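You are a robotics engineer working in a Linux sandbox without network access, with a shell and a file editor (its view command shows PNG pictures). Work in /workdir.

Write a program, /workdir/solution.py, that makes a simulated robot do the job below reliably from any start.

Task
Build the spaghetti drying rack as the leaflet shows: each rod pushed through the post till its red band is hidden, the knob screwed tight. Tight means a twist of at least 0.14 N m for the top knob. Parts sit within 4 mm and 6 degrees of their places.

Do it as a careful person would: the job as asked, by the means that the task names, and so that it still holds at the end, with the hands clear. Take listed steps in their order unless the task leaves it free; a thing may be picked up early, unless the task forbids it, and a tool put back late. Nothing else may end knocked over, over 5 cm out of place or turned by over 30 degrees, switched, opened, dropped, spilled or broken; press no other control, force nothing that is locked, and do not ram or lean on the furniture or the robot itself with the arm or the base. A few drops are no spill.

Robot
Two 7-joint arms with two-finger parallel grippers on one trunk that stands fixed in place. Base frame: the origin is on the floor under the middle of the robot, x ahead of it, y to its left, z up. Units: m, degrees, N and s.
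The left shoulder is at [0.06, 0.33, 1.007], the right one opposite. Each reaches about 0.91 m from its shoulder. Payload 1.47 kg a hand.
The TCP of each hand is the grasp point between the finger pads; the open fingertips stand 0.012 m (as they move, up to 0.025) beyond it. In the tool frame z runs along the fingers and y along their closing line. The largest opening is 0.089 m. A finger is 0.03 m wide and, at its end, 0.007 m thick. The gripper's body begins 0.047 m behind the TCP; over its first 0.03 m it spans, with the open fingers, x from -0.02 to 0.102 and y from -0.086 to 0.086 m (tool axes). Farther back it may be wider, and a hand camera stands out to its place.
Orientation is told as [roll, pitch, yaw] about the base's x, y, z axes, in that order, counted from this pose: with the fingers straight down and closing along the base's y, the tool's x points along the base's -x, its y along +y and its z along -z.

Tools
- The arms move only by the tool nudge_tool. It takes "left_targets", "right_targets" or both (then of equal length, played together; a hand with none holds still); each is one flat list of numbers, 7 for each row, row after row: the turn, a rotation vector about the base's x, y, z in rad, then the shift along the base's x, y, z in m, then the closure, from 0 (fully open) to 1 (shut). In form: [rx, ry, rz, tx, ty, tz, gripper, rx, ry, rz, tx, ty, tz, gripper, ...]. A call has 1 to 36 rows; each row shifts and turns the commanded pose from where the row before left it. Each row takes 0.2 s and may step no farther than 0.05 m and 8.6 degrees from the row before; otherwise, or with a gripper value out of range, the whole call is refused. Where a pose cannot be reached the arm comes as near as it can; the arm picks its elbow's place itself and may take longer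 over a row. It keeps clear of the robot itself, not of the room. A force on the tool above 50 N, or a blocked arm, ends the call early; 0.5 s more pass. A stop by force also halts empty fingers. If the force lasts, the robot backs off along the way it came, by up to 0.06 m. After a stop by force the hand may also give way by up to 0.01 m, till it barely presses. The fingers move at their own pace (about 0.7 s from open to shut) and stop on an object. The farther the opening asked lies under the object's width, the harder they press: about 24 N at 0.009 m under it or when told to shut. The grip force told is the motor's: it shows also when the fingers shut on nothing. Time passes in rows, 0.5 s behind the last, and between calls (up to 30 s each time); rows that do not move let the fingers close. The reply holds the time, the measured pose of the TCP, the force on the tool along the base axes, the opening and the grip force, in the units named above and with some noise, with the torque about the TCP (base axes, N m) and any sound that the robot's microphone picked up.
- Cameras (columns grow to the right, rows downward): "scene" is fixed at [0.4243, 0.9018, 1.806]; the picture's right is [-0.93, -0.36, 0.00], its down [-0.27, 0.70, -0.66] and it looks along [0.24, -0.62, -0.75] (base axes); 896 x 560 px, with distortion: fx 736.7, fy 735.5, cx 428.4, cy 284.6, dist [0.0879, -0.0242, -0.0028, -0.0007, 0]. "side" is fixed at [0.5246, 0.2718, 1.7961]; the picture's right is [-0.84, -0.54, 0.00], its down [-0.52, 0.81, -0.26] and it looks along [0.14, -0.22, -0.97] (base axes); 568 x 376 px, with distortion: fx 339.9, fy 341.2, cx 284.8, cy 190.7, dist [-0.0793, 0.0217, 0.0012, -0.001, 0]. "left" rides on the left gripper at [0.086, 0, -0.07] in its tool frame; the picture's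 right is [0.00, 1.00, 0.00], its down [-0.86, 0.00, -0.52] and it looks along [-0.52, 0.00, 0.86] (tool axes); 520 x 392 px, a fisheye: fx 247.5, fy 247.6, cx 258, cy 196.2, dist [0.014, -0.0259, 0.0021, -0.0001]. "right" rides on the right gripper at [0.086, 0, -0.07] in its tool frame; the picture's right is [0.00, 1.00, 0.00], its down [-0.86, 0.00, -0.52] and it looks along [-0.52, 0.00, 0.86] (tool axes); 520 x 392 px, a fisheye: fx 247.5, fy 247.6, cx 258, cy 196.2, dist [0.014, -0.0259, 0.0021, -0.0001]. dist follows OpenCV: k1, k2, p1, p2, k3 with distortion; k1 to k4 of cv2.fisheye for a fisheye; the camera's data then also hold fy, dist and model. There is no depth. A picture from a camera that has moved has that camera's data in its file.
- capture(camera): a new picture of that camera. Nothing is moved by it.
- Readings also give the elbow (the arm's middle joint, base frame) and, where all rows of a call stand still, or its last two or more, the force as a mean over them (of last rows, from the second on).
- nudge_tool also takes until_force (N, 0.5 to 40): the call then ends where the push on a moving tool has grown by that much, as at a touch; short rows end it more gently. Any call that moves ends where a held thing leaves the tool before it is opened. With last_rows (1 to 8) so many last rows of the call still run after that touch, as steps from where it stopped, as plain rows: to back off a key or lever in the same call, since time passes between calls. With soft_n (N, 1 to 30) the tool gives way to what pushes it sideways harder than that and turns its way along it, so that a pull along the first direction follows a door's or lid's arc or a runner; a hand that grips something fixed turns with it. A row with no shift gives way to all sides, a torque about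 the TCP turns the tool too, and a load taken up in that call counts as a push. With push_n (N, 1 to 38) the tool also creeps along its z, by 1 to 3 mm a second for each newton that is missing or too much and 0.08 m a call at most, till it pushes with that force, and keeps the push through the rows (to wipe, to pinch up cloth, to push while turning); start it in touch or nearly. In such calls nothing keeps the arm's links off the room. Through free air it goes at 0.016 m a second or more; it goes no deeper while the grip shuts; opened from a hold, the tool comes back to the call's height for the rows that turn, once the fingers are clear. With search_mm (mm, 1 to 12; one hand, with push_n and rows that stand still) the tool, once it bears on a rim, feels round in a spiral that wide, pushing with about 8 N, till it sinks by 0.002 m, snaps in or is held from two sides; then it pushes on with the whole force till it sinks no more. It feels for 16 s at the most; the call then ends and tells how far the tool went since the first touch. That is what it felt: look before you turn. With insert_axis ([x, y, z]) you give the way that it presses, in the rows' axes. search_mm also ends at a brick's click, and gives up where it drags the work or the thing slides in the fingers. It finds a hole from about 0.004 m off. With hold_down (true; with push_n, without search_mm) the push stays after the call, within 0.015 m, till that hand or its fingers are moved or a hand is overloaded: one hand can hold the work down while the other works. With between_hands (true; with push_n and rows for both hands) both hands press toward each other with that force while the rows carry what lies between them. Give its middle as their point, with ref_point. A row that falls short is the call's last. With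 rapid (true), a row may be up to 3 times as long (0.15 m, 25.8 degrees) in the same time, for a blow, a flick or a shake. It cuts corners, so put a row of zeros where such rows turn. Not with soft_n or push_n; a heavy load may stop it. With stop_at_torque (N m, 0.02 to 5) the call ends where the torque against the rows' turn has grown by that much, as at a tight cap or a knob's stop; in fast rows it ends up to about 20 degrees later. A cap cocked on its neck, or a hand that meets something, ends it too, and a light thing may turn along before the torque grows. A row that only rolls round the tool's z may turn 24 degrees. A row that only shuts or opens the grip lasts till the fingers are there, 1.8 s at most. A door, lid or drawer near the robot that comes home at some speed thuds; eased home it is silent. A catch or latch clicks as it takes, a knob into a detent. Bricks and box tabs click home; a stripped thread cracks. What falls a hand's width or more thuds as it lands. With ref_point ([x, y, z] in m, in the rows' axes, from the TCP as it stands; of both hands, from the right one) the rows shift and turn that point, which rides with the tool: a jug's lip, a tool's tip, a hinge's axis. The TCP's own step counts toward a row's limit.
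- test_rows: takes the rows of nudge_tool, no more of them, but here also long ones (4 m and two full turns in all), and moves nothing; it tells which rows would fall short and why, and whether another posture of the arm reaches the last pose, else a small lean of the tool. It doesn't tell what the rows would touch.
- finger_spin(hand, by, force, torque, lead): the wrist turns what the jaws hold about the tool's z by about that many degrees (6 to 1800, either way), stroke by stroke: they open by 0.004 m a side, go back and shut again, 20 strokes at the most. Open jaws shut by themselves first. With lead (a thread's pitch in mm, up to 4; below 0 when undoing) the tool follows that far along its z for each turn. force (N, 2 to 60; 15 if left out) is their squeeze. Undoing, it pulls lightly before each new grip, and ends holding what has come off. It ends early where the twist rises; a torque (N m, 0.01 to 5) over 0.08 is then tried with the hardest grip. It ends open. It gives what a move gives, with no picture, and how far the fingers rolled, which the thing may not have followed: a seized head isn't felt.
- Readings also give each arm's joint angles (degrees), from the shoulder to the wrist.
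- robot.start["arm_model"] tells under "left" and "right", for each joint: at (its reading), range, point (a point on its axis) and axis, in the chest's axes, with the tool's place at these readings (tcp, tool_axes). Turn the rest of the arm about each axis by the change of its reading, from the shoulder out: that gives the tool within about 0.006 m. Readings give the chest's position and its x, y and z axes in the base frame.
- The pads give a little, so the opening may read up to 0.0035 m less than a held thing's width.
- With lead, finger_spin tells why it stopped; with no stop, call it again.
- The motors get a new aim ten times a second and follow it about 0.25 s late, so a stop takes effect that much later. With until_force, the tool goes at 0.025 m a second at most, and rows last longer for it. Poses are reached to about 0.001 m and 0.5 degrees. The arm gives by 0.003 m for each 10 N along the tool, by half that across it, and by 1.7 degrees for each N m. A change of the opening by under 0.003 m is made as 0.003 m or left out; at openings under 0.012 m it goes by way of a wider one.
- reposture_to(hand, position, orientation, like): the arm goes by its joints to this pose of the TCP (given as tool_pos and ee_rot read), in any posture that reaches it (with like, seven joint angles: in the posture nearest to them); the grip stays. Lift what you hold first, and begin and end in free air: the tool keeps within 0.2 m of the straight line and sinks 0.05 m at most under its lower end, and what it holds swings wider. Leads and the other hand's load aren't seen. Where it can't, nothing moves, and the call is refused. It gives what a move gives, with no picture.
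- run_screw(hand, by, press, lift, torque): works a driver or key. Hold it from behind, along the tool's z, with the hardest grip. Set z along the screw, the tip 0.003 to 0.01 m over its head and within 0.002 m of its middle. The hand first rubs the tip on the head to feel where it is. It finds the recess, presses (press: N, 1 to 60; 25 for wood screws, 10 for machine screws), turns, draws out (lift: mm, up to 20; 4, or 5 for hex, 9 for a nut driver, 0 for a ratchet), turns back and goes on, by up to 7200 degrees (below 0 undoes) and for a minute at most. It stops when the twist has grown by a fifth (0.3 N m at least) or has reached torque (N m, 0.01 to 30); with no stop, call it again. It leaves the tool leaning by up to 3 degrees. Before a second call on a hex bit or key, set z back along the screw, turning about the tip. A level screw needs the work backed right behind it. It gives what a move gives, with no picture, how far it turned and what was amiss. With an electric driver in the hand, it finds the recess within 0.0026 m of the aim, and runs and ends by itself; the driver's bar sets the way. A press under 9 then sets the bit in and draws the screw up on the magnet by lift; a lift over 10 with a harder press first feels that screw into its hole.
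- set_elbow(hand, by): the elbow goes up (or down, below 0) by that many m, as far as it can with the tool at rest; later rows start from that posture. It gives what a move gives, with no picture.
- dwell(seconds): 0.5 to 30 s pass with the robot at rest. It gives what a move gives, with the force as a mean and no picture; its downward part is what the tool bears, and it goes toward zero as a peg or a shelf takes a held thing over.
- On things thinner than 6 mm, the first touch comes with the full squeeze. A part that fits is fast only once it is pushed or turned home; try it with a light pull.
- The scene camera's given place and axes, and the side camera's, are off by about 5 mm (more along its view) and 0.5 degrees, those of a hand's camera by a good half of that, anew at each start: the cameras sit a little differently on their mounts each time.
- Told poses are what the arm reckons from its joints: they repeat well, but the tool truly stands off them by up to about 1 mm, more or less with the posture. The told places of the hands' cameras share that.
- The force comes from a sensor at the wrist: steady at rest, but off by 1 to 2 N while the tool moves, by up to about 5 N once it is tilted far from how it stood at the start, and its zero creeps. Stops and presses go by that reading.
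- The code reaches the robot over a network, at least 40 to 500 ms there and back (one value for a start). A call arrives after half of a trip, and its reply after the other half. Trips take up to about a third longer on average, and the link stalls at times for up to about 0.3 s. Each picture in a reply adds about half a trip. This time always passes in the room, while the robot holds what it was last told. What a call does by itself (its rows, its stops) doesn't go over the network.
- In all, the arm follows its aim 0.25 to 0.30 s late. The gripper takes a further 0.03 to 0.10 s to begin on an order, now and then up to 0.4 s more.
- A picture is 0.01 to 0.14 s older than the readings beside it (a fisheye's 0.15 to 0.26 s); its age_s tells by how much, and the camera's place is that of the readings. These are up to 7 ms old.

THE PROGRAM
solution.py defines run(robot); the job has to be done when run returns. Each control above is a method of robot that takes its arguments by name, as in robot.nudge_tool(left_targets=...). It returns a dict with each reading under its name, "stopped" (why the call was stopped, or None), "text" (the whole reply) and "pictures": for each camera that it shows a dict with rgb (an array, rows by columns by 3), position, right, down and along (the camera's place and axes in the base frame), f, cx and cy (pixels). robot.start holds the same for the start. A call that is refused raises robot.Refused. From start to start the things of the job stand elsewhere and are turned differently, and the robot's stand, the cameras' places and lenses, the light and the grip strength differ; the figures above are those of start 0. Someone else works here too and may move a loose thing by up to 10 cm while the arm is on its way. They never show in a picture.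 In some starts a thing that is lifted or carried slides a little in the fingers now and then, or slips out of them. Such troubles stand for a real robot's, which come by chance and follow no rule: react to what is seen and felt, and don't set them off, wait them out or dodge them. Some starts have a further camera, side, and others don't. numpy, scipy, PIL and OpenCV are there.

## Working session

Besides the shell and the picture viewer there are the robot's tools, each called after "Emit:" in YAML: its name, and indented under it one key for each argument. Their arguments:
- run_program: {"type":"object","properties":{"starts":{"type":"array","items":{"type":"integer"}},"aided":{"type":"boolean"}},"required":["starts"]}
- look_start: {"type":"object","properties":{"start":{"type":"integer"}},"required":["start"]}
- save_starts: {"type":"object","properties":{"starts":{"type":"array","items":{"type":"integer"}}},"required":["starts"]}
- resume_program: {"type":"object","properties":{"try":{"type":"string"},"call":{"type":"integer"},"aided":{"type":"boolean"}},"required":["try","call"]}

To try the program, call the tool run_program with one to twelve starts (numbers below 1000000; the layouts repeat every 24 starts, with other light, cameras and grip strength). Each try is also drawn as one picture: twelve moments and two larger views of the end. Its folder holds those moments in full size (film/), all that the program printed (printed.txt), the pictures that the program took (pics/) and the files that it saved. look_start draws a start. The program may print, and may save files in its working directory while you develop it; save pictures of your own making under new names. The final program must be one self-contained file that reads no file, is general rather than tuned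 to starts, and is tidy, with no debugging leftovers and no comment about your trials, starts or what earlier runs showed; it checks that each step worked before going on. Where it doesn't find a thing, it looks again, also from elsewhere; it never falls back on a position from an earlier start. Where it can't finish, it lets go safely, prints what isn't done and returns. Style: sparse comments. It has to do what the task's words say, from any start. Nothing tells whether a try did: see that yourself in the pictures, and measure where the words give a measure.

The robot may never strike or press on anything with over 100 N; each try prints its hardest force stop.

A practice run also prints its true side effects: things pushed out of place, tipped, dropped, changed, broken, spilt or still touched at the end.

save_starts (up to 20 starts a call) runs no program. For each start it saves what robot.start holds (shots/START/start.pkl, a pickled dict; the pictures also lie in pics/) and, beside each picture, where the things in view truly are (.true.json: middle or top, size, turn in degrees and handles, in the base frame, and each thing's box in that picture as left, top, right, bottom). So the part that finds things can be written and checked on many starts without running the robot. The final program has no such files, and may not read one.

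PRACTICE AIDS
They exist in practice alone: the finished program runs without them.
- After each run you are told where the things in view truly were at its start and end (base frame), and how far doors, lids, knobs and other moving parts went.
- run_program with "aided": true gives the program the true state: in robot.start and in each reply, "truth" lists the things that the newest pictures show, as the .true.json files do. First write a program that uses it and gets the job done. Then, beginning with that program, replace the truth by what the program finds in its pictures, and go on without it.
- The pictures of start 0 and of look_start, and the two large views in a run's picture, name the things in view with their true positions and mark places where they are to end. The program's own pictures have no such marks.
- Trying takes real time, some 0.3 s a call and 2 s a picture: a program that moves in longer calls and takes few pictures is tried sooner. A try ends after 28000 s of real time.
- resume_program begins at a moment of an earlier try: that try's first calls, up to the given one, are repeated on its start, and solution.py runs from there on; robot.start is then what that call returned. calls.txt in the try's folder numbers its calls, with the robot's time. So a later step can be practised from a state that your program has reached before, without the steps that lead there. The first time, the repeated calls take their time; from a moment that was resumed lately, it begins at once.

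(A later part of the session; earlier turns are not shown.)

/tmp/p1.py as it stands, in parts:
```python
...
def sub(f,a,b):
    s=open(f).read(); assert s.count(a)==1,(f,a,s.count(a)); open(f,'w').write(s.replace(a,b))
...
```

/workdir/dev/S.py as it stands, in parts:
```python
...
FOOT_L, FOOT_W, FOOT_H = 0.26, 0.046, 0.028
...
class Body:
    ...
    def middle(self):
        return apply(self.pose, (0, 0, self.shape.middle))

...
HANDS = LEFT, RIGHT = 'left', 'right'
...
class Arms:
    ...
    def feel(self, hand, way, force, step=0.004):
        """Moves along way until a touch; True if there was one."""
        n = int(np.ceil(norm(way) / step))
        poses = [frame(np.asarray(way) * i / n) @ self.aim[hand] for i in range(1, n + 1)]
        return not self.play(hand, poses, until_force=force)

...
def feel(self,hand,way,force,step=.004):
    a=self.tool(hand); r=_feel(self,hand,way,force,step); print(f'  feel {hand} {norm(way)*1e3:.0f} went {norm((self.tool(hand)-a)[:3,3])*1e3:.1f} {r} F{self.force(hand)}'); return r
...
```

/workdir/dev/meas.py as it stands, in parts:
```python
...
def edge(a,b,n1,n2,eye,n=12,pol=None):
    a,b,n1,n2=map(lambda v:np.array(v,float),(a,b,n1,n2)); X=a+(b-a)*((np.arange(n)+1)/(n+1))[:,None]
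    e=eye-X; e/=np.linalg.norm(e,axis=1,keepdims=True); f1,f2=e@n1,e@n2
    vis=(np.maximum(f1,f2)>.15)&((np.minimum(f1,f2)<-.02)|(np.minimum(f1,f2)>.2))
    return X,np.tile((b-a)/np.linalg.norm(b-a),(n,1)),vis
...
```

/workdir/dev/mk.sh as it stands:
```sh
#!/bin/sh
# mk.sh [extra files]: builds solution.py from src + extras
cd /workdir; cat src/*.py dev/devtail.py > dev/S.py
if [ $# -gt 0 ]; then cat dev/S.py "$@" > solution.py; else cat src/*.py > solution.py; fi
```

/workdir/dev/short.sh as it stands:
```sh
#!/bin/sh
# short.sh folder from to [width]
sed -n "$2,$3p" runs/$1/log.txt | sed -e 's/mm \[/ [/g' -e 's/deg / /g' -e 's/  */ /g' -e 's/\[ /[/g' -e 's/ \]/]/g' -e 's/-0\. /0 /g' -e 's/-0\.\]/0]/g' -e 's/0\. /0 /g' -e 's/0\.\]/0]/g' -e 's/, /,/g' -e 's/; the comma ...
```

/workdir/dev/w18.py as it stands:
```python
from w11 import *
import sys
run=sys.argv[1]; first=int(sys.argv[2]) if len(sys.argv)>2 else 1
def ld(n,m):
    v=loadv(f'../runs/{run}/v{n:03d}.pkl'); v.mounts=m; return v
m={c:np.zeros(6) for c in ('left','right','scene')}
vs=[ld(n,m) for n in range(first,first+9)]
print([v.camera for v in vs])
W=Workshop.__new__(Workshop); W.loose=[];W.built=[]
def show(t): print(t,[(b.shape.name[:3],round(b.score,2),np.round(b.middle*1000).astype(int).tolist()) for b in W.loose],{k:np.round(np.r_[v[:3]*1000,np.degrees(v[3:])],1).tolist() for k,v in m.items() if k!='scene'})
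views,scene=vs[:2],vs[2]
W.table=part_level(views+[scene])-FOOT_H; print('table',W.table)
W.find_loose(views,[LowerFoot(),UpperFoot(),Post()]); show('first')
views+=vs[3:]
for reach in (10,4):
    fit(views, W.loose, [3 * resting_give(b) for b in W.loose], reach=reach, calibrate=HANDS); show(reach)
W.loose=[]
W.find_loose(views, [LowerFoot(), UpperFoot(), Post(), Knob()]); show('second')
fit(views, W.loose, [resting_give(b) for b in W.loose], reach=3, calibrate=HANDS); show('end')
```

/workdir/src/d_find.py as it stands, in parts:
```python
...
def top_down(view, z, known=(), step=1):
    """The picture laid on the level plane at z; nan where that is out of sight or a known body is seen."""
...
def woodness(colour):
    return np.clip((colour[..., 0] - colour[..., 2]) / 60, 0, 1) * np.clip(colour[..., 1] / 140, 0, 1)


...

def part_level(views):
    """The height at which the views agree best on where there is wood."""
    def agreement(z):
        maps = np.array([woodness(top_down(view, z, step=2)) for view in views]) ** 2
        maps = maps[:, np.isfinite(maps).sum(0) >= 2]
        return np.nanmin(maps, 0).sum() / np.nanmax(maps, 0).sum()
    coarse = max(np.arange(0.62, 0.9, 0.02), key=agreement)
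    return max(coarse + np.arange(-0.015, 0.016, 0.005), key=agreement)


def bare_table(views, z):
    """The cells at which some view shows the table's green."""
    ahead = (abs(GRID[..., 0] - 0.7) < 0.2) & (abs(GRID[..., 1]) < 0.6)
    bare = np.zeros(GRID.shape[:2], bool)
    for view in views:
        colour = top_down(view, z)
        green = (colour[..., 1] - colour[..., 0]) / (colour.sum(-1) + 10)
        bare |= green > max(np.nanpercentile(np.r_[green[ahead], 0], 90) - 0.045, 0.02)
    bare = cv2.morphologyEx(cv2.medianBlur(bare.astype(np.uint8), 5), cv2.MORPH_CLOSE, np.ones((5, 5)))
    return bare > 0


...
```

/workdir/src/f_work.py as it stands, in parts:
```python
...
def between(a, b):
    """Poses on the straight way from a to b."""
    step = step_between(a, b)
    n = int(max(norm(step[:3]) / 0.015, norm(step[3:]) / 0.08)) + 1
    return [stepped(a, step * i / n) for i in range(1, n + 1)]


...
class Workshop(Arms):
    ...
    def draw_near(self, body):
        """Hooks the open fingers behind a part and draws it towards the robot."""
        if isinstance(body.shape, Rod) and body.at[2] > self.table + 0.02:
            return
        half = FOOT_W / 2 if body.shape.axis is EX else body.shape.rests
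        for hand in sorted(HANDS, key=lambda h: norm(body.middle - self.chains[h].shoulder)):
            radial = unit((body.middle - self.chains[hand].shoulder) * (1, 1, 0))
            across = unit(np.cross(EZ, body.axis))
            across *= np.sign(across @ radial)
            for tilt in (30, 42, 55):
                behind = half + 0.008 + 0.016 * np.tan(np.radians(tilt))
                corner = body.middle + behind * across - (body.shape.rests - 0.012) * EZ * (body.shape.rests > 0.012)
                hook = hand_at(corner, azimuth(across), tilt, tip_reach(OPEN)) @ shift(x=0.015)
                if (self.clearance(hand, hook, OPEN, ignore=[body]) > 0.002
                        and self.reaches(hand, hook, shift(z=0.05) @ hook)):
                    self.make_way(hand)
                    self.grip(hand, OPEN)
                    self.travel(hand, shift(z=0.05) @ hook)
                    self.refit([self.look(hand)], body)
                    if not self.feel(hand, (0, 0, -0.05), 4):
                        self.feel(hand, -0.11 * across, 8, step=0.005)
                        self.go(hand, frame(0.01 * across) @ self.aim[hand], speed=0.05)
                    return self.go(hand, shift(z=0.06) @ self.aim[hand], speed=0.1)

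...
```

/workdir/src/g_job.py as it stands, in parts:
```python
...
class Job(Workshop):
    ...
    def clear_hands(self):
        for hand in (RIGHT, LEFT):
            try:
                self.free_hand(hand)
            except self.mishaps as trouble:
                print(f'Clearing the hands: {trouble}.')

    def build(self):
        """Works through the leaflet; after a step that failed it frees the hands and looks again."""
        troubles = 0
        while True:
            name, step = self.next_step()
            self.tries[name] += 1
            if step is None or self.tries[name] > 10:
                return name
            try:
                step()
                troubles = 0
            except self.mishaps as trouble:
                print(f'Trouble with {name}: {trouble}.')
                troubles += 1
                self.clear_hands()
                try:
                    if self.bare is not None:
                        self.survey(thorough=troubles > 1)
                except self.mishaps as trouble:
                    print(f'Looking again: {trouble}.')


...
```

```bash
cd /workdir && python3 - <<'E'
exec(open('/tmp/p1.py').read())
between('src/d_find.py','def part_level(views):','def bare_table','''def part_level(views):
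    """The height at which the views agree best on where there is wood; blurred first, as the rods repeat."""
    def agreement(z, blur):
        maps = np.array([woodness(top_down(view, z, step=2)) for view in views]) ** 2
        maps += [cv2.blur(wood, (blur, blur)) - wood for wood in np.nan_to_num(maps)]
        maps = maps[:, np.isfinite(maps).sum(0) >= 2]
        return np.nanmin(maps, 0).sum() / np.nanmax(maps, 0).sum()
    coarse = max(np.arange(0.62, 0.9, 0.02), key=lambda z: agreement(z, 5))
    return max(coarse + np.arange(-0.015, 0.016, 0.005), key=lambda z: agreement(z, 1))


''')
sub('src/f_work.py','''reach=reach, calibrate=HANDS)
        self.loose = []
''','''reach=reach, calibrate=HANDS)
        self.table, self.loose = np.median([body.middle[2] for body in self.loose]) - FOOT_H, []
''')
sub('src/f_work.py','''            across *= np.sign(across @ radial)
            for tilt in (30, 42, 55):
''','''            across *= np.sign(across @ radial)
            way = min(0.11, (body.middle[0] - self.table_edge - 0.12) / max(across[0], 0.1))
            for tilt in (30, 42, 55) if way > 0.03 else ():
''')
sub('src/f_work.py','self.feel(hand, -0.11 * across, 8, step=0.005)','self.feel(hand, -way * across, 8, step=0.005)')
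sub('src/f_work.py','''"""Hooks the open fingers behind a part and draws it towards the robot."""''','''"""Hooks the open fingers behind a part and draws it towards the robot, though not near the table's edge."""''')
sub('src/g_job.py','''                self.clear_hands()
                try:
''','''                self.clear_hands()
                if troubles % 4 == 0 and not self.base:
                    self.bare = self.site = None
                try:
''')
E
sh dev/mk.sh dev/empty.py; cd dev; sed -i 's/^W.loose=\[\]$/W.table=np.median([b.middle[2] for b in W.loose])-FOOT_H; print(W.table); W.loose=[]/' w18.py; for a in "043_start218 1" "043_start218 10"; do python3 w18.py $a | cut -c1-420 | grep -v "^10 \|^second"; done; ls ../runs | grep start138
```

```text
['left', 'right', 'scene', 'left', 'left', 'left', 'right', 'right', 'right']
table 0.7420000000000001
first [('rod', 0.93, [649, -334, 762]), ('rod', 0.94, [676, -251, 760]), ('rod', 0.93, [668, -279, 759]), ('rod', 0.94, [685, -225, 760]), ('rod', 0.94, [693, -196, 763]), ('rod', 0.93, [658, -308, 759]), ('rod', 0.94, [703, -168, 760]), ('rod', 0.91, [721, -113, 760]), ('rod', 0.94, [712, -141, 760]), ('rod', 0.92, [672, -295, 762]), ('rod', 0.91, [663, -325, 761]), ('upp', 0.84, [723, 327, 758]), ('pos', 0.77, [690
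4 [('rod', 0.9, [651, -336, 766]), ('rod', 0.93, [678, -253, 766]), ('rod', 0.92, [669, -281, 766]), ('rod', 0.93, [686, -227, 766]), ('rod', 0.93, [695, -198, 766]), ('rod', 0.93, [660, -310, 766]), ('rod', 0.93, [704, -170, 766]), ('rod', 0.92, [722, -115, 766]), ('rod', 0.94, [713, -143, 766]), ('rod', 0.92, [669, -281, 766]), ('rod', 0.9, [651, -336, 766]), ('upp', 0.93, [723, 329, 763]), ('pos', 0.84, [688, 424,
0.7383730211088451
  knob_at 0.83 mid [0.547 0.326 0.767] axis [0.03 0.03 1.  ]
end [('rod', 0.93, [695, -198, 766]), ('rod', 0.93, [678, -253, 766]), ('rod', 0.93, [686, -227, 766]), ('rod', 0.94, [713, -143, 766]), ('rod', 0.93, [704, -170, 766]), ('rod', 0.92, [669, -281, 766]), ('rod', 0.93, [660, -310, 766]), ('rod', 0.92, [722, -115, 766]), ('rod', 0.9, [651, -336, 766]), ('upp', 0.92, [723, 329, 762]), ('low', 0.91, [720, 103, 754]), ('kno', 0.84, [547, 326, 766])] {'left': [-1.1, -1.1, 0
['left', 'right', 'scene', 'left', 'left', 'left', 'right', 'right', 'right']
table 0.7420000000000001
first [('rod', 0.95, [676, -251, 761]), ('rod', 0.95, [649, -334, 760]), ('rod', 0.93, [666, -279, 762]), ('rod', 0.94, [685, -225, 760]), ('rod', 0.94, [658, -308, 759]), ('rod', 0.94, [694, -196, 761]), ('rod', 0.94, [702, -169, 762]), ('rod', 0.94, [719, -113, 762]), ('rod', 0.93, [711, -141, 761]), ('rod', 0.88, [654, -351, 763]), ('rod', 0.91, [663, -325, 761]), ('upp', 0.84, [723, 327, 759]), ('pos', 0.75, [690
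4 [('rod', 0.92, [677, -253, 765]), ('rod', 0.91, [650, -336, 765]), ('rod', 0.93, [668, -281, 766]), ('rod', 0.93, [686, -227, 765]), ('rod', 0.93, [659, -310, 765]), ('rod', 0.94, [695, -198, 765]), ('rod', 0.92, [704, -170, 765]), ('rod', 0.9, [721, -115, 765]), ('rod', 0.89, [713, -143, 765]), ('rod', 0.29, [657, -351, 748]), ('rod', 0.92, [650, -336, 765]), ('upp', 0.92, [723, 328, 760]), ('pos', 0.83, [688, 424
0.7372614973907998
  knob_at 0.81 mid [0.548 0.325 0.766] axis [0.02 0.05 1.  ]
end [('rod', 0.92, [677, -253, 765]), ('rod', 0.92, [668, -281, 766]), ('rod', 0.92, [704, -170, 765]), ('rod', 0.94, [695, -198, 765]), ('rod', 0.92, [659, -310, 765]), ('rod', 0.91, [650, -336, 765]), ('rod', 0.93, [686, -227, 765]), ('rod', 0.9, [721, -115, 765]), ('rod', 0.89, [713, -143, 765]), ('upp', 0.92, [723, 328, 760]), ('low', 0.91, [721, 102, 752]), ('pos', 0.83, [688, 424, 765]), ('kno', 0.82, [548, 325
030_start138
```

```bash
cd /workdir && for s in 205 207 210 202 213 214 215 216 217; do echo "== $s $(grep -m1 'STEP the lower\|STEP standing' runs/043_start$s/log.txt)"; grep -i "trouble\|Looking again\|seek\|steady\|shove\|bring\|draw_near\|thud" runs/043_start$s/log.txt | sed 's/; the commanded pose is now the measured one//' | cut -c1-170; done
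```

```text
== 205 STEP the lower foot 51.9 call 19
Trouble with the lower foot: the left hand did not arrive (stopped in row 7 (left hand): the held thing left the tool).
== 207 STEP standing the knob up before the lower foot 56.2 call 19
== 210 STEP standing the knob up before the lower foot 56.7 call 22
Trouble with standing the knob up before the lower foot: the knob is not where it was.
== 202 STEP the lower foot 69.5 call 22
Trouble with the lower foot: the right hand did not arrive (stopped in row 5 (right hand): the held thing left the tool).
== 213 STEP the lower foot 59.9 call 19
Trouble with rod 1: the right hand did not arrive (stopped in row 7 (right hand): the held thing left the tool).
Trouble with rod 7: the right hand did not arrive (stopped in row 6 (right hand): the held thing left the tool).
== 214 STEP the lower foot 52.9 call 19
Trouble with the post: the post does not stand in the feet.
Trouble with rod 6: the right hand did not arrive (stopped in row 5 (right hand): the held thing left the tool).
Trouble with rod 8: the right hand did not arrive (stopped in row 6 (right hand): the held thing left the tool).
== 215 STEP the lower foot 59.6 call 19
== 216 STEP standing the knob up before the lower foot 53.1 call 19
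Trouble with rod 7: the right hand did not arrive (stopped in row 6 (right hand): the held thing left the tool).
== 217 STEP standing the knob up before the lower foot 50.1 call 19
```

```bash
cd /workdir && n=$(grep -n "post does not stand" runs/043_start214/log.txt | cut -d: -f1); sh dev/short.sh 043_start214 $((n-14)) $((n+8)) 210; echo; grep -h "lead\b" runs/043_start2*/log.txt | awk '{print $2}' | sort | uniq -c; grep -h "raise" runs/043_start2*/log.txt | awk '{print $2,$3}' | sort | uniq -c; sed -n 341,404p src/g_job.py
```

```text
 v19 rack 0.97 [0.2 -0.4 0.1] [0 0 -0.2] err [0,-1,-2]; 
 feel left 22 went 17.0 True F[-0.1 0.3 -2.3]
STEP the post 140.0 call 58
 v21 refit post 0.88 [0 -0.3 0.3] [0.1 0 -0.1] err [-1,-1,-1]
 v22 refit post 0.87 [-0.5 0.5 -0.2] [0.2 0 0.1] err [-1,-2,-1]
 feel left 30 went 30.9 False F[-0.3 0.2 -0.2]
 v23 hold post 0.82 moved [-0.5 0.5 0.8] [0.2 0.2 0] err [-1,-2,-1] w0.0356
 v25 rack 0.95 [2.2 0.9 0] [0 0 -0.1] err [1,1,-1]; 
 v27 hold post 0.71 moved [-0.4 -0.4 0.6] [-0.2 0 0.1] err [-1,-4,-3] w0.0356
 v27 rack 0.96 [0.1 -1.1 0] [0 0 0] err [2,0,-1]; 
 [call 80 nudge_tool t189.3] ['right hand out of reach,approached as far as the arm can: row 1 (row 1: the arm is stretched; short by 0.004 m and 1.0 degrees)'] [1,92,38,24,-149,-71,75]
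 feel left 34 went 28.7 True F[-0.2 -0.4 -0.7]
 feel left 60 went 59.9 False F[-0.4 -0.2 -0.6]
 v31 rack 0.73 [0.4 3.3 0.1] [0 0 0.1] err [0,3,-1]; 
Trouble with the post: the post does not stand in the feet.
 repose right True [-168,7,170,75,-175,-70,171] [-130,44,154,116,-30,63,17]
 repose left True [-143,42,157,117,-19,61,6] [-140,43,155,116,-22,61,8]
 v34 rack 0.85 [-3. -3.5 -0.3] [0 0 -0.2] err [0,-2,-2]; 
 v34 survey [('fee',0.85,[0,-2,-2]),('pos',0.78,[0,-1,-1]),('rod',0.79,[0,1,0]),('rod',0.76,[0,1,0]),('rod',0.78,[-1,0,-2]),('kno',0.88,[1,0,-5])] rods 9
STEP rod 1 234.4 call 105
 v35 rack 0.96 [-0.2 0.7 0.1] [0 0 0.3] err [-1,-1,-2]; 0.81 [-0.1 0.4 0] [0.1 -0.1 -0.3] err [0,-1,-1]; tilt 0.1
 v36 rack 0.95 [0.2 -0.1 0.1] [0 0 -0.1] err [0,-1,-2]; 0.83 [0.1 0.2 -0.6] [0.1 0 0.2] err [0,-1,-2]; tilt 0.2
 v37 rack 0.96 [0 0 0.1] [0 0 0] err [-1,0,-1]; 0.74 [0.1 0 0] [0 0 -0.1] err [0,0,-2]; tilt 0.6

     79 -1.5
      2 1.5
     27 x0.58 t45
    def see_post(self, views):
        seat = self.base.pose @ shift(z=FOOT_H)
        post = Body(Post(seated=True), seat)
        fit(views, [post], [give((1, 1, 3), (1.5, 1.5, 3))], [self.base], reach=5)
        if post.score > 0.55 and angle(post.axis, EZ) < 4 and norm(post.at - seat[:3, 3]) < 0.004:
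            self.post = self.add(post)
        return self.post is post

    def over_post(self, heading, height):
        return hand_at(self.post_top() + height * EZ, heading)

    def grip_height(self):
        """Where to take the post, from its top: deep, but above the rods that lie across the fingers."""
        return -0.012 if self.post.shape.filled < RODS - 2 else -0.004

    def hold_post(self, heading):
        """Takes the post by its top, with the camera towards heading."""
        self.grip(LEFT, 0.06)
        if norm(self.aim[LEFT][:3, 3] - self.post_top()) > 0.025:
            self.approach(LEFT, self.over_post(heading, 0.05))
            self.fit_rack([self.look(LEFT)], reach=5)
        self.go(LEFT, self.over_post(heading, self.grip_height()), speed=0.08)
        self.fit_rack([self.look(LEFT)])
        self.go(LEFT, self.over_post(heading, self.grip_height()), speed=0.05)
        if not Post.grips[0] < self.grip(LEFT) < Post.grips[1]:
            raise Failed('the fingers missed the post')

    def spin_rack(self, degrees, lift=0.0):
        """Turns the hand that holds the post, rising by lift to ease the feet; gives how far the rack followed."""
        top, start, yaw = self.post_top(), self.aim[LEFT], azimuth(self.base.axis)
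        shares = np.linspace(0, 1, int(abs(degrees) / 3) + 2)
        poses = [shift(z=lift * (0.3 + 0.7 * s)) @ turn(EZ, degrees * s, top) @ start for s in shares]
        if not self.play(LEFT, poses + [poses[-1]] + [turn(EZ, degrees, top) @ start] * (3 if lift else 1)):
            raise Failed('the rack does not turn')
        views, tries = [self.look(LEFT)], []
        for a in degrees - np.sign(degrees) * np.arange(-2, abs(degrees) + 3, 3):
            tries.append([Body(self.base.shape, turn(EZ, a, self.base.at) @ self.base.pose),
                          Body(self.post.shape, turn(EZ, a, top) @ self.post.pose)])
            fit(views, tries[-1], [STANDING_FOOT, SEATED_POST], reach=4)
        base, post = max(tries, key=lambda pair: pair[0].score + pair[1].score)
        posts = [Body(post.shape, post.pose @ turn(EZ, play)) for play in (0, -4, 4)]
        for post in posts:
            fit(views, [post], [SEATED_POST], [base], reach=4)
        self.base.pose, self.post.pose, self.lead = base.pose, best_of(posts).pose, np.sign(degrees) * POST_PLAY
        self.fit_rack(views)
        return wrap(azimuth(self.base.axis) - yaw)

    def turn_rack(self, line):
        """Turns the rack until the direction line() lies along the rods' heading, and keeps hold of it."""
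        for _ in range(10):
            need = wrap(ROD_HEADING - azimuth(line()), 180)
            swing = wrap(azimuth(self.aim[LEFT][:3, 0]) - ROD_HEADING)
            too_deep = self.aim[LEFT][2, 3] < self.post_top()[2] + self.grip_height() - 0.005
            if self.closure[LEFT] < 1 or abs(swing + need) > 20 or too_deep:
                need += np.sign(need) * POST_LAG * (abs(need) > 5)
                swing = np.clip(-1.3 * need, -60, 36)
                self.hold_post(ROD_HEADING + swing)
            if abs(need) <= 5:
                return
            degrees = np.clip(need, -20 - swing, 20 - swing)
            if abs(self.spin_rack(degrees, self.lift)) < abs(degrees) / 2 - POST_LAG:
                self.lift = 0.005
        raise Failed('the rack does not turn')
```

```bash
cd /workdir && cp -r src src_043 && sh dev/mk.sh dev/empty.py && python3 -c "import solution" && rm -rf __pycache__; awk 'length>120' src/*.py
```

```text
(no output)
```

Emit:
run_program:
  starts: [218,219,220,221,222,223,224,225,227,228,233,235]
  aided: true

```text
start 218: the program ran to its end; ended at 1285 s after 659 calls; force stops 0; side effects: none; picture: runs/044_start218/film.png
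truly, at the start (base frame, m): lower foot middle [0.719, 0.102, 0.754], turned -101.0 degrees; upper foot middle [0.722, 0.329, 0.762], turned 1.0 degrees; rack post middle [0.689, 0.425, 0.766], turned -89.0 degrees; drying rod middle [0.721, -0.115, 0.766], turned -18.0 degrees; drying rod middle [0.712, -0.143, 0.766], turned -18.0 degrees; drying rod middle [0.704, -0.17, 0.766], turned -18.0 degrees; drying rod middle [0.695, -0.198, 0.766], turned -18.0 degrees; drying rod middle [0.686, -0.227, 0.766], turned -18.0 degrees; drying rod middle [0.677, -0.253, 0.766], turned -18.0 degrees; drying rod middle [0.668, -0.281, 0.766], turned -18.0 degrees; drying rod middle [0.659, -0.31, 0.766], turned -18.0 degrees; drying rod middle [0.651, -0.336, 0.766], turned -18.0 degrees; top knob middle [0.547, 0.326, 0.766], turned -179.0 degrees; rod board middle [0.686, -0.226, 0.753], turned -108.0 degrees; post board middle [0.689, 0.373, 0.751], turned -89.0 degrees
truly, at the end (base frame, m): lower foot middle [0.615, 0.134, 0.754], turned 0.0 degrees; upper foot middle [0.615, 0.134, 0.754], turned 90.0 degrees; rack post middle [0.615, 0.134, 0.903], turned 2.0 degrees; drying rod middle [0.615, 0.134, 0.866], turned -80.0 degrees; drying rod middle [0.615, 0.134, 0.887], turned -60.0 degrees; drying rod middle [0.615, 0.134, 0.908], turned -40.0 degrees; drying rod middle [0.615, 0.134, 0.929], turned -20.0 degrees; drying rod middle [0.615, 0.134, 0.95], turned 0.0 degrees; drying rod middle [0.615, 0.134, 0.971], turned 20.0 degrees; drying rod middle [0.615, 0.134, 0.992], turned 40.0 degrees; drying rod middle [0.614, 0.133, 1.013], turned 60.0 degrees; drying rod middle [0.615, 0.133, 1.034], turned 80.0 degrees; top knob middle [0.615, 0.134, 1.072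], turned -176.0 degrees; post board middle [0.689, 0.372, 0.751], turned -89.0 degrees; rod board middle [0.685, -0.225, 0.753], turned -108.0 degrees
truly, parts that move: brown carton back bottom flap turns from 90 (shut) to 0 (open) degrees: 0 at the start, 0 to 0 on the way, 0 at the end
The rack is built and the knob is tight.

start 219: the program ran to its end; ended at 1444 s after 730 calls; force stops 0; side effects: none; picture: runs/044_start219/film.png
truly, at the start (base frame, m): lower foot middle [0.735, 0.121, 0.754], turned -75.0 degrees; upper foot middle [0.726, 0.328, 0.762], turned 3.0 degrees; rack post middle [0.69, 0.423, 0.766], turned -87.0 degrees; drying rod middle [0.742, -0.136, 0.766], turned -11.0 degrees; drying rod middle [0.737, -0.165, 0.766], turned -11.0 degrees; drying rod middle [0.732, -0.193, 0.766], turned -11.0 degrees; drying rod middle [0.726, -0.222, 0.766], turned -11.0 degrees; drying rod middle [0.721, -0.252, 0.766], turned -11.0 degrees; drying rod middle [0.715, -0.279, 0.766], turned -11.0 degrees; drying rod middle [0.71, -0.307, 0.766], turned -11.0 degrees; drying rod middle [0.705, -0.337, 0.766], turned -11.0 degrees; drying rod middle [0.699, -0.364, 0.766], turned -11.0 degrees; top knob middle [0.524, 0.339, 0.766], turned 123.0 degrees; tumbler middle [0.416, -0.764, 0.674], turned 180.0 degrees; bread roll middle [0.586, -0.749, 0.658]
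truly, at the end (base frame, m): lower foot middle [0.599, 0.094, 0.754], turned -177.0 degrees; upper foot middle [0.599, 0.094, 0.754], turned 93.0 degrees; rack post middle [0.599, 0.094, 0.903], turned 4.0 degrees; drying rod middle [0.599, 0.094, 0.866], turned -76.0 degrees; drying rod middle [0.599, 0.095, 0.887], turned -56.0 degrees; drying rod middle [0.599, 0.095, 0.908], turned -35.0 degrees; drying rod middle [0.6, 0.094, 0.929], turned -15.0 degrees; drying rod middle [0.6, 0.095, 0.95], turned 4.0 degrees; drying rod middle [0.6, 0.095, 0.971], turned 24.0 degrees; drying rod middle [0.6, 0.095, 0.992], turned 44.0 degrees; drying rod middle [0.599, 0.095, 1.013], turned 64.0 degrees; drying rod middle [0.599, 0.095, 1.034], turned 85.0 degrees; top knob middle [0.599, 0.094, 1.072], turned 127.0 degrees; post board middle [0.692, 0.372, 0.751], turned -87.0 degrees; rod board middle [0.72, -0.251, 0.753], turned -101.0 degrees
truly, parts that move: brown carton back bottom flap turns from 90 (shut) to 0 (open) degrees: 0 at the start, 0 to 0 on the way, 0 at the end
The rack is built and the knob is tight.

start 220: the program ran to its end; ended at 1211 s after 650 calls; force stops 0; side effects: none; picture: runs/044_start220/film.png
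truly, at the start (base frame, m): lower foot middle [0.704, 0.117, 0.754], turned -111.0 degrees; upper foot middle [0.732, 0.325, 0.762], turned 0.0 degrees; rack post middle [0.701, 0.421, 0.766], turned -90.0 degrees; drying rod middle [0.632, -0.151, 0.766], turned 15.0 degrees; drying rod middle [0.639, -0.179, 0.766], turned 15.0 degrees; drying rod middle [0.647, -0.207, 0.766], turned 15.0 degrees; drying rod middle [0.654, -0.235, 0.766], turned 15.0 degrees; drying rod middle [0.662, -0.265, 0.766], turned 15.0 degrees; drying rod middle [0.669, -0.291, 0.766], turned 15.0 degrees; drying rod middle [0.677, -0.319, 0.766], turned 15.0 degrees; drying rod middle [0.685, -0.349, 0.766], turned 15.0 degrees; drying rod middle [0.692, -0.375, 0.766], turned 15.0 degrees; top knob middle [0.534, 0.354, 0.766], turned -74.0 degrees; rod board middle [0.662, -0.264, 0.753], turned -75.0 degrees
truly, at the end (base frame, m): lower foot middle [0.604, 0.12, 0.754], turned 4.0 degrees; upper foot middle [0.604, 0.12, 0.754], turned 94.0 degrees; rack post middle [0.604, 0.12, 0.903], turned 5.0 degrees; drying rod middle [0.604, 0.12, 0.866], turned -75.0 degrees; drying rod middle [0.604, 0.12, 0.887], turned -55.0 degrees; drying rod middle [0.604, 0.12, 0.908], turned -35.0 degrees; drying rod middle [0.604, 0.12, 0.929], turned -15.0 degrees; drying rod middle [0.603, 0.12, 0.95], turned 5.0 degrees; drying rod middle [0.604, 0.12, 0.971], turned 25.0 degrees; drying rod middle [0.603, 0.12, 0.992], turned 45.0 degrees; drying rod middle [0.603, 0.119, 1.013], turned 65.0 degrees; drying rod middle [0.604, 0.119, 1.034], turned 85.0 degrees; top knob middle [0.604, 0.12, 1.072], turned -70.0 degrees; rod board middle [0.661, -0.265, 0.753], turned -75.0 degrees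; post board middle [0.7, 0.37, 0.751], turned -90.0 degrees
The rack is built and the knob is tight.

start 221: the program ran to its end; ended at 1189 s after 683 calls; force stops 0; side effects: none; picture: runs/044_start221/film.png
truly, at the start (base frame, m): lower foot middle [0.737, -0.006, 0.754], turned -111.0 degrees; upper foot middle [0.73, 0.224, 0.762], turned -1.0 degrees; rack post middle [0.701, 0.321, 0.766], turned -91.0 degrees; drying rod middle [0.733, -0.22, 0.766], turned -13.0 degrees; drying rod middle [0.727, -0.248, 0.766], turned -13.0 degrees; drying rod middle [0.72, -0.276, 0.766], turned -13.0 degrees; drying rod middle [0.714, -0.305, 0.766], turned -13.0 degrees; drying rod middle [0.707, -0.334, 0.766], turned -13.0 degrees; drying rod middle [0.701, -0.361, 0.766], turned -13.0 degrees; drying rod middle [0.695, -0.39, 0.766], turned -13.0 degrees; drying rod middle [0.688, -0.419, 0.766], turned -13.0 degrees; drying rod middle [0.682, -0.446, 0.766], turned -13.0 degrees; top knob middle [0.564, 0.27, 0.766], turned 159.0 degrees; post board middle [0.7, 0.27, 0.751], turned -91.0 degrees; rod board middle [0.707, -0.334, 0.753], turned -103.0 degrees
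truly, at the end (base frame, m): lower foot middle [0.586, 0.045, 0.754], turned 0.0 degrees; upper foot middle [0.587, 0.045, 0.754], turned 90.0 degrees; rack post middle [0.586, 0.045, 0.903], turned 2.0 degrees; drying rod middle [0.586, 0.045, 0.866], turned -80.0 degrees; drying rod middle [0.587, 0.045, 0.887], turned -60.0 degrees; drying rod middle [0.586, 0.045, 0.908], turned -40.0 degrees; drying rod middle [0.587, 0.045, 0.929], turned -20.0 degrees; drying rod middle [0.587, 0.045, 0.95], turned 0.0 degrees; drying rod middle [0.587, 0.045, 0.971], turned 20.0 degrees; drying rod middle [0.587, 0.045, 0.992], turned 40.0 degrees; drying rod middle [0.587, 0.045, 1.013], turned 60.0 degrees; drying rod middle [0.586, 0.045, 1.034], turned 80.0 degrees; top knob middle [0.586, 0.045, 1.072], turned 161.0 degrees; rod board middle [0.706, -0.335, 0.753], turned -102.0 degrees; post board middle [0.7, 0.27, 0.751], turned -91.0 degrees
The rack is built and the knob is tight.

start 222: the program ran to its end; ended at 1389 s after 804 calls; force stops 0; side effects: none; picture: runs/044_start222/film.png
truly, at the start (base frame, m): lower foot middle [0.727, 0.044, 0.754], turned -85.0 degrees; upper foot middle [0.729, 0.27, 0.762], turned 1.0 degrees; rack post middle [0.695, 0.366, 0.766], turned -89.0 degrees; drying rod middle [0.728, -0.159, 0.766], turned -2.0 degrees; drying rod middle [0.727, -0.188, 0.766], turned -2.0 degrees; drying rod middle [0.726, -0.217, 0.766], turned -2.0 degrees; drying rod middle [0.725, -0.246, 0.766], turned -2.0 degrees; drying rod middle [0.724, -0.276, 0.766], turned -2.0 degrees; drying rod middle [0.723, -0.304, 0.766], turned -2.0 degrees; drying rod middle [0.722, -0.333, 0.766], turned -2.0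 degrees; drying rod middle [0.72, -0.363, 0.766], turned -2.0 degrees; drying rod middle [0.719, -0.391, 0.766], turned -2.0 degrees; top knob middle [0.547, 0.225, 0.766], turned 170.0 degrees; post board middle [0.696, 0.314, 0.751], turned -89.0 degrees
truly, at the end (base frame, m): lower foot middle [0.608, 0.056, 0.754], turned -178.0 degrees; upper foot middle [0.608, 0.056, 0.754], turned 92.0 degrees; rack post middle [0.608, 0.056, 0.903], turned 3.0 degrees; drying rod middle [0.608, 0.056, 0.866], turned -77.0 degrees; drying rod middle [0.608, 0.056, 0.887], turned -58.0 degrees; drying rod middle [0.608, 0.056, 0.908], turned -37.0 degrees; drying rod middle [0.609, 0.056, 0.929], turned -17.0 degrees; drying rod middle [0.609, 0.056, 0.95], turned 2.0 degrees; drying rod middle [0.61, 0.057, 0.971], turned 22.0 degrees; drying rod middle [0.608, 0.056, 0.992], turned 42.0 degrees; drying rod middle [0.608, 0.056, 1.013], turned 63.0 degrees; drying rod middle [0.608, 0.057, 1.034], turned 83.0 degrees; top knob middle [0.608, 0.056, 1.072], turned 174.0 degrees; post board middle [0.696, 0.314, 0.751], turned -89.0 degrees; rod board middle [0.723, -0.272, 0.753], turned -93.0 degrees
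The rack is built and the knob is tight.

start 223: the program ran to its end; ended at 1310 s after 750 calls; force stops 0; side effects: none; picture: runs/044_start223/film.png
truly, at the start (base frame, m): lower foot middle [0.708, 0.097, 0.754], turned -71.0 degrees; upper foot middle [0.732, 0.325, 0.762], turned 0.0 degrees; rack post middle [0.701, 0.421, 0.766], turned -90.0 degrees; drying rod middle [0.669, -0.147, 0.766], turned 18.0 degrees; drying rod middle [0.678, -0.174, 0.766], turned 18.0 degrees; drying rod middle [0.687, -0.202, 0.766], turned 18.0 degrees; drying rod middle [0.696, -0.23, 0.766], turned 18.0 degrees; drying rod middle [0.705, -0.259, 0.766], turned 18.0 degrees; drying rod middle [0.713, -0.285, 0.766], turned 18.0 degrees; drying rod middle [0.722, -0.313, 0.766], turned 18.0 degrees; drying rod middle [0.731, -0.342, 0.766], turned 18.0 degrees; drying rod middle [0.739, -0.368, 0.766], turned 18.0 degrees; top knob middle [0.544, 0.208, 0.758], turned 51.0 degrees; rod board middle [0.705, -0.258, 0.753], turned -72.0 degrees; post board middle [0.7, 0.37, 0.751], turned -90.0 degrees
truly, at the end (base frame, m): lower foot middle [0.617, 0.112, 0.754], turned -175.0 degrees; upper foot middle [0.617, 0.112, 0.754], turned 95.0 degrees; rack post middle [0.617, 0.112, 0.903], turned 6.0 degrees; drying rod middle [0.617, 0.112, 0.866], turned -76.0 degrees; drying rod middle [0.617, 0.112, 0.887], turned -56.0 degrees; drying rod middle [0.617, 0.112, 0.908], turned -35.0 degrees; drying rod middle [0.617, 0.112, 0.929], turned -15.0 degrees; drying rod middle [0.618, 0.112, 0.95], turned 4.0 degrees; drying rod middle [0.618, 0.112, 0.971], turned 24.0 degrees; drying rod middle [0.617, 0.112, 0.992], turned 44.0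 degrees; drying rod middle [0.617, 0.111, 1.013], turned 64.0 degrees; drying rod middle [0.617, 0.111, 1.034], turned 85.0 degrees; top knob middle [0.617, 0.112, 1.072], turned 135.0 degrees; rod board middle [0.702, -0.256, 0.753], turned -73.0 degrees; post board middle [0.7, 0.37, 0.751], turned -90.0 degrees
The rack is built and the knob is tight.

start 224: the program ran to its end; ended at 3032 s after 1939 calls; force stops 0; side effects: none; picture: runs/044_start224/film.png
truly, at the start (base frame, m): lower foot middle [0.766, 0.075, 0.754], turned -89.0 degrees; upper foot middle [0.782, 0.275, 0.762], turned 0.0 degrees; rack post middle [0.751, 0.371, 0.766], turned -90.0 degrees; drying rod middle [0.748, -0.166, 0.766], turned -13.0 degrees; drying rod middle [0.742, -0.194, 0.766], turned -13.0 degrees; drying rod middle [0.735, -0.223, 0.766], turned -13.0 degrees; drying rod middle [0.728, -0.251, 0.766], turned -13.0 degrees; drying rod middle [0.721, -0.28, 0.766], turned -13.0 degrees; drying rod middle [0.715, -0.307, 0.766], turned -13.0 degrees; drying rod middle [0.708, -0.335, 0.766], turned -13.0 degrees; drying rod middle [0.701, -0.365, 0.766], turned -13.0 degrees; drying rod middle [0.695, -0.392, 0.766], turned -13.0 degrees; top knob middle [0.607, 0.165, 0.758], turned -42.0 degrees; post board middle [0.75, 0.32, 0.751], turned -90.0 degrees
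truly, at the end (base frame, m): lower foot middle [0.637, 0.072, 0.754], turned -178.0 degrees; upper foot middle [0.637, 0.072, 0.754], turned 92.0 degrees; rack post middle [0.637, 0.072, 0.903], turned 3.0 degrees; drying rod middle [0.637, 0.071, 0.866], turned -75.0 degrees; drying rod middle [0.638, 0.071, 0.887], turned -55.0 degrees; drying rod middle [0.637, 0.072, 0.908], turned -35.0 degrees; drying rod middle [0.637, 0.072, 0.929], turned -15.0 degrees; drying rod middle [0.637, 0.071, 0.95], turned 5.0 degrees; drying rod middle [0.637, 0.071, 0.971], turned 25.0 degrees; drying rod middle [0.636, 0.071, 0.992], turned 45.0 degrees; drying rod middle [0.637, 0.072, 1.013], turned 65.0 degrees; drying rod middle [0.637, 0.072, 1.034], turned 82.0 degrees; top knob middle [0.637, 0.072, 1.072], turned -167.0 degrees; rod board middle [0.72, -0.281, 0.753], turned -103.0 degrees; post board middle [0.75, 0.319, 0.751], turned -90.0 degrees
The rack is built and the knob is tight.

start 225: the program ran to its end; ended at 1295 s after 714 calls; force stops 0; side effects: none; picture: runs/044_start225/film.png
truly, at the start (base frame, m): lower foot middle [0.733, 0.104, 0.754], turned -107.0 degrees; upper foot middle [0.732, 0.325, 0.762], turned 0.0 degrees; rack post middle [0.701, 0.421, 0.766], turned -90.0 degrees; drying rod middle [0.654, -0.099, 0.766], turned 0.0 degrees; drying rod middle [0.654, -0.128, 0.766], turned 0.0 degrees; drying rod middle [0.654, -0.157, 0.766], turned 0.0 degrees; drying rod middle [0.655, -0.186, 0.766], turned 0.0 degrees; drying rod middle [0.655, -0.217, 0.766], turned 0.0 degrees; drying rod middle [0.655, -0.244, 0.766], turned 0.0 degrees; drying rod middle [0.655, -0.273, 0.766], turned 0.0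 degrees; drying rod middle [0.655, -0.304, 0.766], turned 0.0 degrees; drying rod middle [0.656, -0.331, 0.766], turned 0.0 degrees; top knob middle [0.531, 0.334, 0.766], turned -174.0 degrees; rod board middle [0.655, -0.216, 0.753], turned -90.0 degrees; post board middle [0.7, 0.37, 0.751], turned -90.0 degrees
truly, at the end (base frame, m): lower foot middle [0.596, 0.122, 0.754], turned 5.0 degrees; upper foot middle [0.596, 0.122, 0.754], turned 95.0 degrees; rack post middle [0.596, 0.122, 0.903], turned 6.0 degrees; drying rod middle [0.596, 0.122, 0.866], turned -76.0 degrees; drying rod middle [0.596, 0.122, 0.887], turned -56.0 degrees; drying rod middle [0.596, 0.122, 0.908], turned -35.0 degrees; drying rod middle [0.596, 0.122, 0.929], turned -15.0 degrees; drying rod middle [0.596, 0.122, 0.95], turned 5.0 degrees; drying rod middle [0.597, 0.122, 0.971], turned 25.0 degrees; drying rod middle [0.597, 0.122, 0.992], turned 45.0 degrees; drying rod middle [0.597, 0.122, 1.013], turned 64.0 degrees; drying rod middle [0.596, 0.122, 1.034], turned 86.0 degrees; top knob middle [0.596, 0.122, 1.072], turned -172.0 degrees; rod board middle [0.654, -0.214, 0.753], turned -90.0 degrees; post board middle [0.7, 0.37, 0.751], turned -90.0 degrees
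The rack is built and the knob is tight.

start 227: the program ran to its end; ended at 1247 s after 705 calls; force stops 0; side effects: none; picture: runs/044_start227/film.png
truly, at the start (base frame, m): lower foot middle [0.717, 0.087, 0.754], turned -82.0 degrees; upper foot middle [0.732, 0.325, 0.762], turned 0.0 degrees; rack post middle [0.701, 0.421, 0.766], turned -90.0 degrees; drying rod middle [0.661, -0.12, 0.766], turned 5.0 degrees; drying rod middle [0.663, -0.149, 0.766], turned 5.0 degrees; drying rod middle [0.666, -0.177, 0.766], turned 5.0 degrees; drying rod middle [0.668, -0.206, 0.766], turned 5.0 degrees; drying rod middle [0.671, -0.237, 0.766], turned 5.0 degrees; drying rod middle [0.673, -0.264, 0.766], turned 5.0 degrees; drying rod middle [0.675, -0.293, 0.766], turned 5.0 degrees; drying rod middle [0.678, -0.323, 0.766], turned 5.0 degrees; drying rod middle [0.68, -0.351, 0.766], turned 5.0 degrees; top knob middle [0.548, 0.335, 0.766], turned 127.0 degrees; tumbler middle [0.416, -0.764, 0.674], turned 180.0 degrees; post board middle [0.7, 0.37, 0.751], turned -90.0 degrees
truly, at the end (base frame, m): lower foot middle [0.56, 0.072, 0.754], turned 179.0 degrees; upper foot middle [0.561, 0.072, 0.754], turned 89.0 degrees; rack post middle [0.561, 0.072, 0.903], turned 1.0 degrees; drying rod middle [0.561, 0.071, 0.866], turned -80.0 degrees; drying rod middle [0.561, 0.072, 0.887], turned -60.0 degrees; drying rod middle [0.561, 0.072, 0.908], turned -40.0 degrees; drying rod middle [0.561, 0.072, 0.929], turned -20.0 degrees; drying rod middle [0.562, 0.072, 0.95], turned 0.0 degrees; drying rod middle [0.56, 0.072, 0.971], turned 20.0 degrees; drying rod middle [0.56, 0.071, 0.992], turned 40.0 degrees; drying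 rod middle [0.56, 0.071, 1.013], turned 60.0 degrees; drying rod middle [0.561, 0.071, 1.034], turned 81.0 degrees; top knob middle [0.561, 0.072, 1.072], turned 130.0 degrees; rod board middle [0.669, -0.234, 0.753], turned -86.0 degrees; post board middle [0.7, 0.37, 0.751], turned -90.0 degrees
The rack is built and the knob is tight.

start 228: the program ran to its end; ended at 1301 s after 780 calls; force stops 0; side effects: none; picture: runs/044_start228/film.png
truly, at the start (base frame, m): lower foot middle [0.733, 0.045, 0.754], turned -96.0 degrees; upper foot middle [0.727, 0.271, 0.762], turned 2.0 degrees; rack post middle [0.692, 0.366, 0.766], turned -88.0 degrees; drying rod middle [0.631, -0.163, 0.766], turned 12.0 degrees; drying rod middle [0.637, -0.192, 0.766], turned 12.0 degrees; drying rod middle [0.643, -0.22, 0.766], turned 12.0 degrees; drying rod middle [0.649, -0.248, 0.766], turned 12.0 degrees; drying rod middle [0.656, -0.278, 0.766], turned 12.0 degrees; drying rod middle [0.662, -0.305, 0.766], turned 12.0 degrees; drying rod middle [0.668, -0.333, 0.766], turned 12.0 degrees; drying rod middle [0.675, -0.363, 0.766], turned 12.0 degrees; drying rod middle [0.681, -0.39, 0.766], turned 12.0 degrees; top knob middle [0.536, 0.219, 0.766], turned -78.0 degrees; rod board middle [0.656, -0.277, 0.753], turned -78.0 degrees
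truly, at the end (base frame, m): lower foot middle [0.602, 0.049, 0.754], turned 179.0 degrees; upper foot middle [0.602, 0.049, 0.754], turned 89.0 degrees; rack post middle [0.602, 0.049, 0.903], turned 0.0 degrees; drying rod middle [0.602, 0.049, 0.866], turned -82.0 degrees; drying rod middle [0.602, 0.05, 0.887], turned -62.0 degrees; drying rod middle [0.602, 0.049, 0.908], turned -42.0 degrees; drying rod middle [0.601, 0.05, 0.929], turned -22.0 degrees; drying rod middle [0.601, 0.049, 0.95], turned -2.0 degrees; drying rod middle [0.602, 0.049, 0.971], turned 18.0 degrees; drying rod middle [0.602, 0.05, 0.992], turned 38.0 degrees; drying rod middle [0.602, 0.049, 1.013], turned 58.0 degrees; drying rod middle [0.602, 0.05, 1.034], turned 80.0 degrees; top knob middle [0.602, 0.049, 1.072], turned -76.0 degrees; rod board middle [0.654, -0.276, 0.753], turned -78.0 degrees; post board middle [0.693, 0.315, 0.751], turned -88.0 degrees
truly, parts that move: brown carton back bottom flap turns from 90 (shut) to 0 (open) degrees: 0 at the start, 0 to 0 on the way, 0 at the end
The rack is built and the knob is tight.

start 233: the program ran to its end; ended at 1286 s after 763 calls; force stops 0; side effects: none; picture: runs/044_start233/film.png
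truly, at the start (base frame, m): lower foot middle [0.715, 0.098, 0.754], turned -79.0 degrees; upper foot middle [0.717, 0.326, 0.762], turned -5.0 degrees; rack post middle [0.694, 0.425, 0.766], turned -95.0 degrees; drying rod middle [0.738, -0.114, 0.766], turned -5.0 degrees; drying rod middle [0.736, -0.143, 0.766], turned -5.0 degrees; drying rod middle [0.733, -0.172, 0.766], turned -5.0 degrees; drying rod middle [0.731, -0.201, 0.766], turned -5.0 degrees; drying rod middle [0.728, -0.231, 0.766], turned -5.0 degrees; drying rod middle [0.726, -0.259, 0.766], turned -5.0 degrees; drying rod middle [0.723, -0.288, 0.766], turned -5.0 degrees; drying rod middle [0.72, -0.318, 0.766], turned -5.0 degrees; drying rod middle [0.718, -0.346, 0.766], turned -5.0 degrees; top knob middle [0.522, 0.231, 0.758], turned 113.0 degrees; tumbler middle [0.416, -0.764, 0.674], turned 180.0 degrees
truly, at the end (base frame, m): lower foot middle [0.609, 0.114, 0.754], turned 179.0 degrees; upper foot middle [0.609, 0.114, 0.754], turned 89.0 degrees; rack post middle [0.609, 0.114, 0.903], turned 0.0 degrees; drying rod middle [0.609, 0.113, 0.866], turned -82.0 degrees; drying rod middle [0.609, 0.114, 0.887], turned -62.0 degrees; drying rod middle [0.608, 0.114, 0.908], turned -41.0 degrees; drying rod middle [0.608, 0.114, 0.929], turned -21.0 degrees; drying rod middle [0.608, 0.114, 0.95], turned -1.0 degrees; drying rod middle [0.61, 0.114, 0.971], turned 19.0 degrees; drying rod middle [0.608, 0.113, 0.992], turned 39.0 degrees; drying rod middle [0.609, 0.113, 1.013], turned 59.0 degrees; drying rod middle [0.609, 0.112, 1.034], turned 79.0 degrees; top knob middle [0.609, 0.114, 1.072], turned 13.0 degrees; post board middle [0.689, 0.373, 0.751], turned -95.0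 degrees; rod board middle [0.727, -0.23, 0.753], turned -95.0 degrees
truly, parts that move: brown carton back bottom flap turns from 90 (shut) to 0 (open) degrees: 0 at the start, 0 to 0 on the way, 0 at the end
The rack is built and the knob is tight.

start 235: the program ran to its end; ended at 1285 s after 737 calls; force stops 0; side effects: none; picture: runs/044_start235/film.png
truly, at the start (base frame, m): lower foot middle [0.767, 0.123, 0.754], turned -97.0 degrees; upper foot middle [0.782, 0.325, 0.762], turned 0.0 degrees; rack post middle [0.751, 0.421, 0.766], turned -90.0 degrees; drying rod middle [0.696, -0.097, 0.766], turned 3.0 degrees; drying rod middle [0.698, -0.126, 0.766], turned 3.0 degrees; drying rod middle [0.699, -0.155, 0.766], turned 3.0 degrees; drying rod middle [0.7, -0.184, 0.766], turned 3.0 degrees; drying rod middle [0.702, -0.215, 0.766], turned 3.0 degrees; drying rod middle [0.703, -0.242, 0.766], turned 3.0 degrees; drying rod middle [0.704, -0.271, 0.766], turned 3.0 degrees; drying rod middle [0.706, -0.302, 0.766], turned 3.0 degrees; drying rod middle [0.707, -0.329, 0.766], turned 3.0 degrees; top knob middle [0.605, 0.348, 0.766], turned 157.0 degrees; tumbler middle [0.466, -0.764, 0.674], turned 180.0 degrees; bread roll middle [0.636, -0.749, 0.658]; bread plate middle [0.636, -0.749, 0.638], turned 180.0 degrees
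truly, at the end (base frame, m): lower foot middle [0.639, 0.129, 0.754], turned -2.0 degrees; upper foot middle [0.639, 0.129, 0.754], turned 88.0 degrees; rack post middle [0.639, 0.129, 0.903], turned -1.0 degrees; drying rod middle [0.639, 0.129, 0.866], turned -82.0 degrees; drying rod middle [0.639, 0.129, 0.887], turned -62.0 degrees; drying rod middle [0.64, 0.128, 0.908], turned -42.0 degrees; drying rod middle [0.64, 0.129, 0.929], turned -22.0 degrees; drying rod middle [0.64, 0.129, 0.95], turned -2.0 degrees; drying rod middle [0.64, 0.129, 0.971], turned 18.0 degrees; drying rod middle [0.639, 0.128, 0.992], turned 38.0 degrees; drying rod middle [0.639, 0.128, 1.013], turned 58.0 degrees; drying rod middle [0.639, 0.128, 1.034], turned 78.0 degrees; top knob middle [0.639, 0.129, 1.072], turned 159.0 degrees; rod board middle [0.7, -0.211, 0.753], turned -88.0 degrees; post board middle [0.75, 0.37, 0.751], turned -90.0 degrees
The rack is built and the knob is tight.
```

```bash
cd /workdir; for s in 218 219 220 221 222 223 224 225 227 228 233 235; do echo "== $s"; grep -n -i "trouble\|Looking again\|seek\|steady\|shove\|bring\|draw_near\|thud\|centre_rod\|centre rod" runs/044_start$s/log.txt | sed 's/; the commanded pose is now the measured one//;s/the \(right\|left\) hand did not arrive//' | cut -c1-150; done; grep -n STEP runs/044_start224/log.txt
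```

```text
== 218
== 219
198:Trouble with rod 7:  (stopped in row 5 (right hand): the held thing left the tool).
== 220
== 221
9:Trouble with the lower foot: the lower foot is not where it was.
== 222
178:Trouble with rod 6:  (stopped in row 9 (right hand): the held thing left the tool).
238:Trouble with rod 8:  (stopped in row 6 (right hand): the held thing left the tool).
== 223
== 224
12:Trouble with standing the knob up before the lower foot: the knob is not where it was.
33:  draw_near lower foot [0.767 0.076 0.752]
37:Trouble with the lower foot: the lower foot lay out of reach.
271:Trouble with rod 8:  (out of reach).
327:Trouble with the knob: no free way for the left hand.
339:Trouble with the knob: no free way for the left hand.
351:Trouble with the knob: no free way for the left hand.
363:Trouble with the knob: no free way for the left hand.
375:Trouble with the knob: no free way for the left hand.
387:Trouble with the knob: no free way for the left hand.
399:Trouble with the knob: no free way for the left hand.
411:Trouble with the knob: no free way for the left hand.
== 225
== 227
27:Trouble with the post: the post is not where it was.
== 228
23:Trouble with the lower foot:  (stopped in row 17 (left hand): the held thing left the tool).
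== 233
== 235
286:Trouble with tightening the knob: no free way for the right hand.
1:STEP finding the parts 0.0 call 0
9:STEP standing the knob up before the lower foot 86.2 call 23
16:STEP standing the knob up before the lower foot 176.8 call 44
32:STEP the lower foot 306.9 call 93
39:STEP the lower foot 334.8 call 107
46:STEP the upper foot 377.2 call 124
56:STEP the post 417.1 call 146
68:STEP rod 1 517.3 call 182
97:STEP rod 2 634.5 call 236
120:STEP rod 3 713.2 call 273
143:STEP rod 4 797.8 call 313
166:STEP rod 5 885.4 call 355
189:STEP rod 6 964.5 call 392
216:STEP rod 7 1049.1 call 433
244:STEP rod 8 1129.6 call 475
277:STEP centring the rods up to rod 8 1242.8 call 525
285:STEP rod 9 1267.4 call 532
313:STEP centring the rods up to rod 9 1362.2 call 577
321:STEP the knob 1404.4 call 589
333:STEP the knob 1506.6 call 623
345:STEP the knob 1652.2 call 667
357:STEP the knob 1786.7 call 711
369:STEP the knob 1921.4 call 755
381:STEP the knob 2057.4 call 800
393:STEP the knob 2191.4 call 844
405:STEP the knob 2326.1 call 888
417:STEP the knob 2461.1 call 932
449:STEP tightening the knob 2561.1 call 982
464:STEP centring the rods up to rod 9 2903.2 call 1010
490:STEP None 3025.9 call 1053
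```

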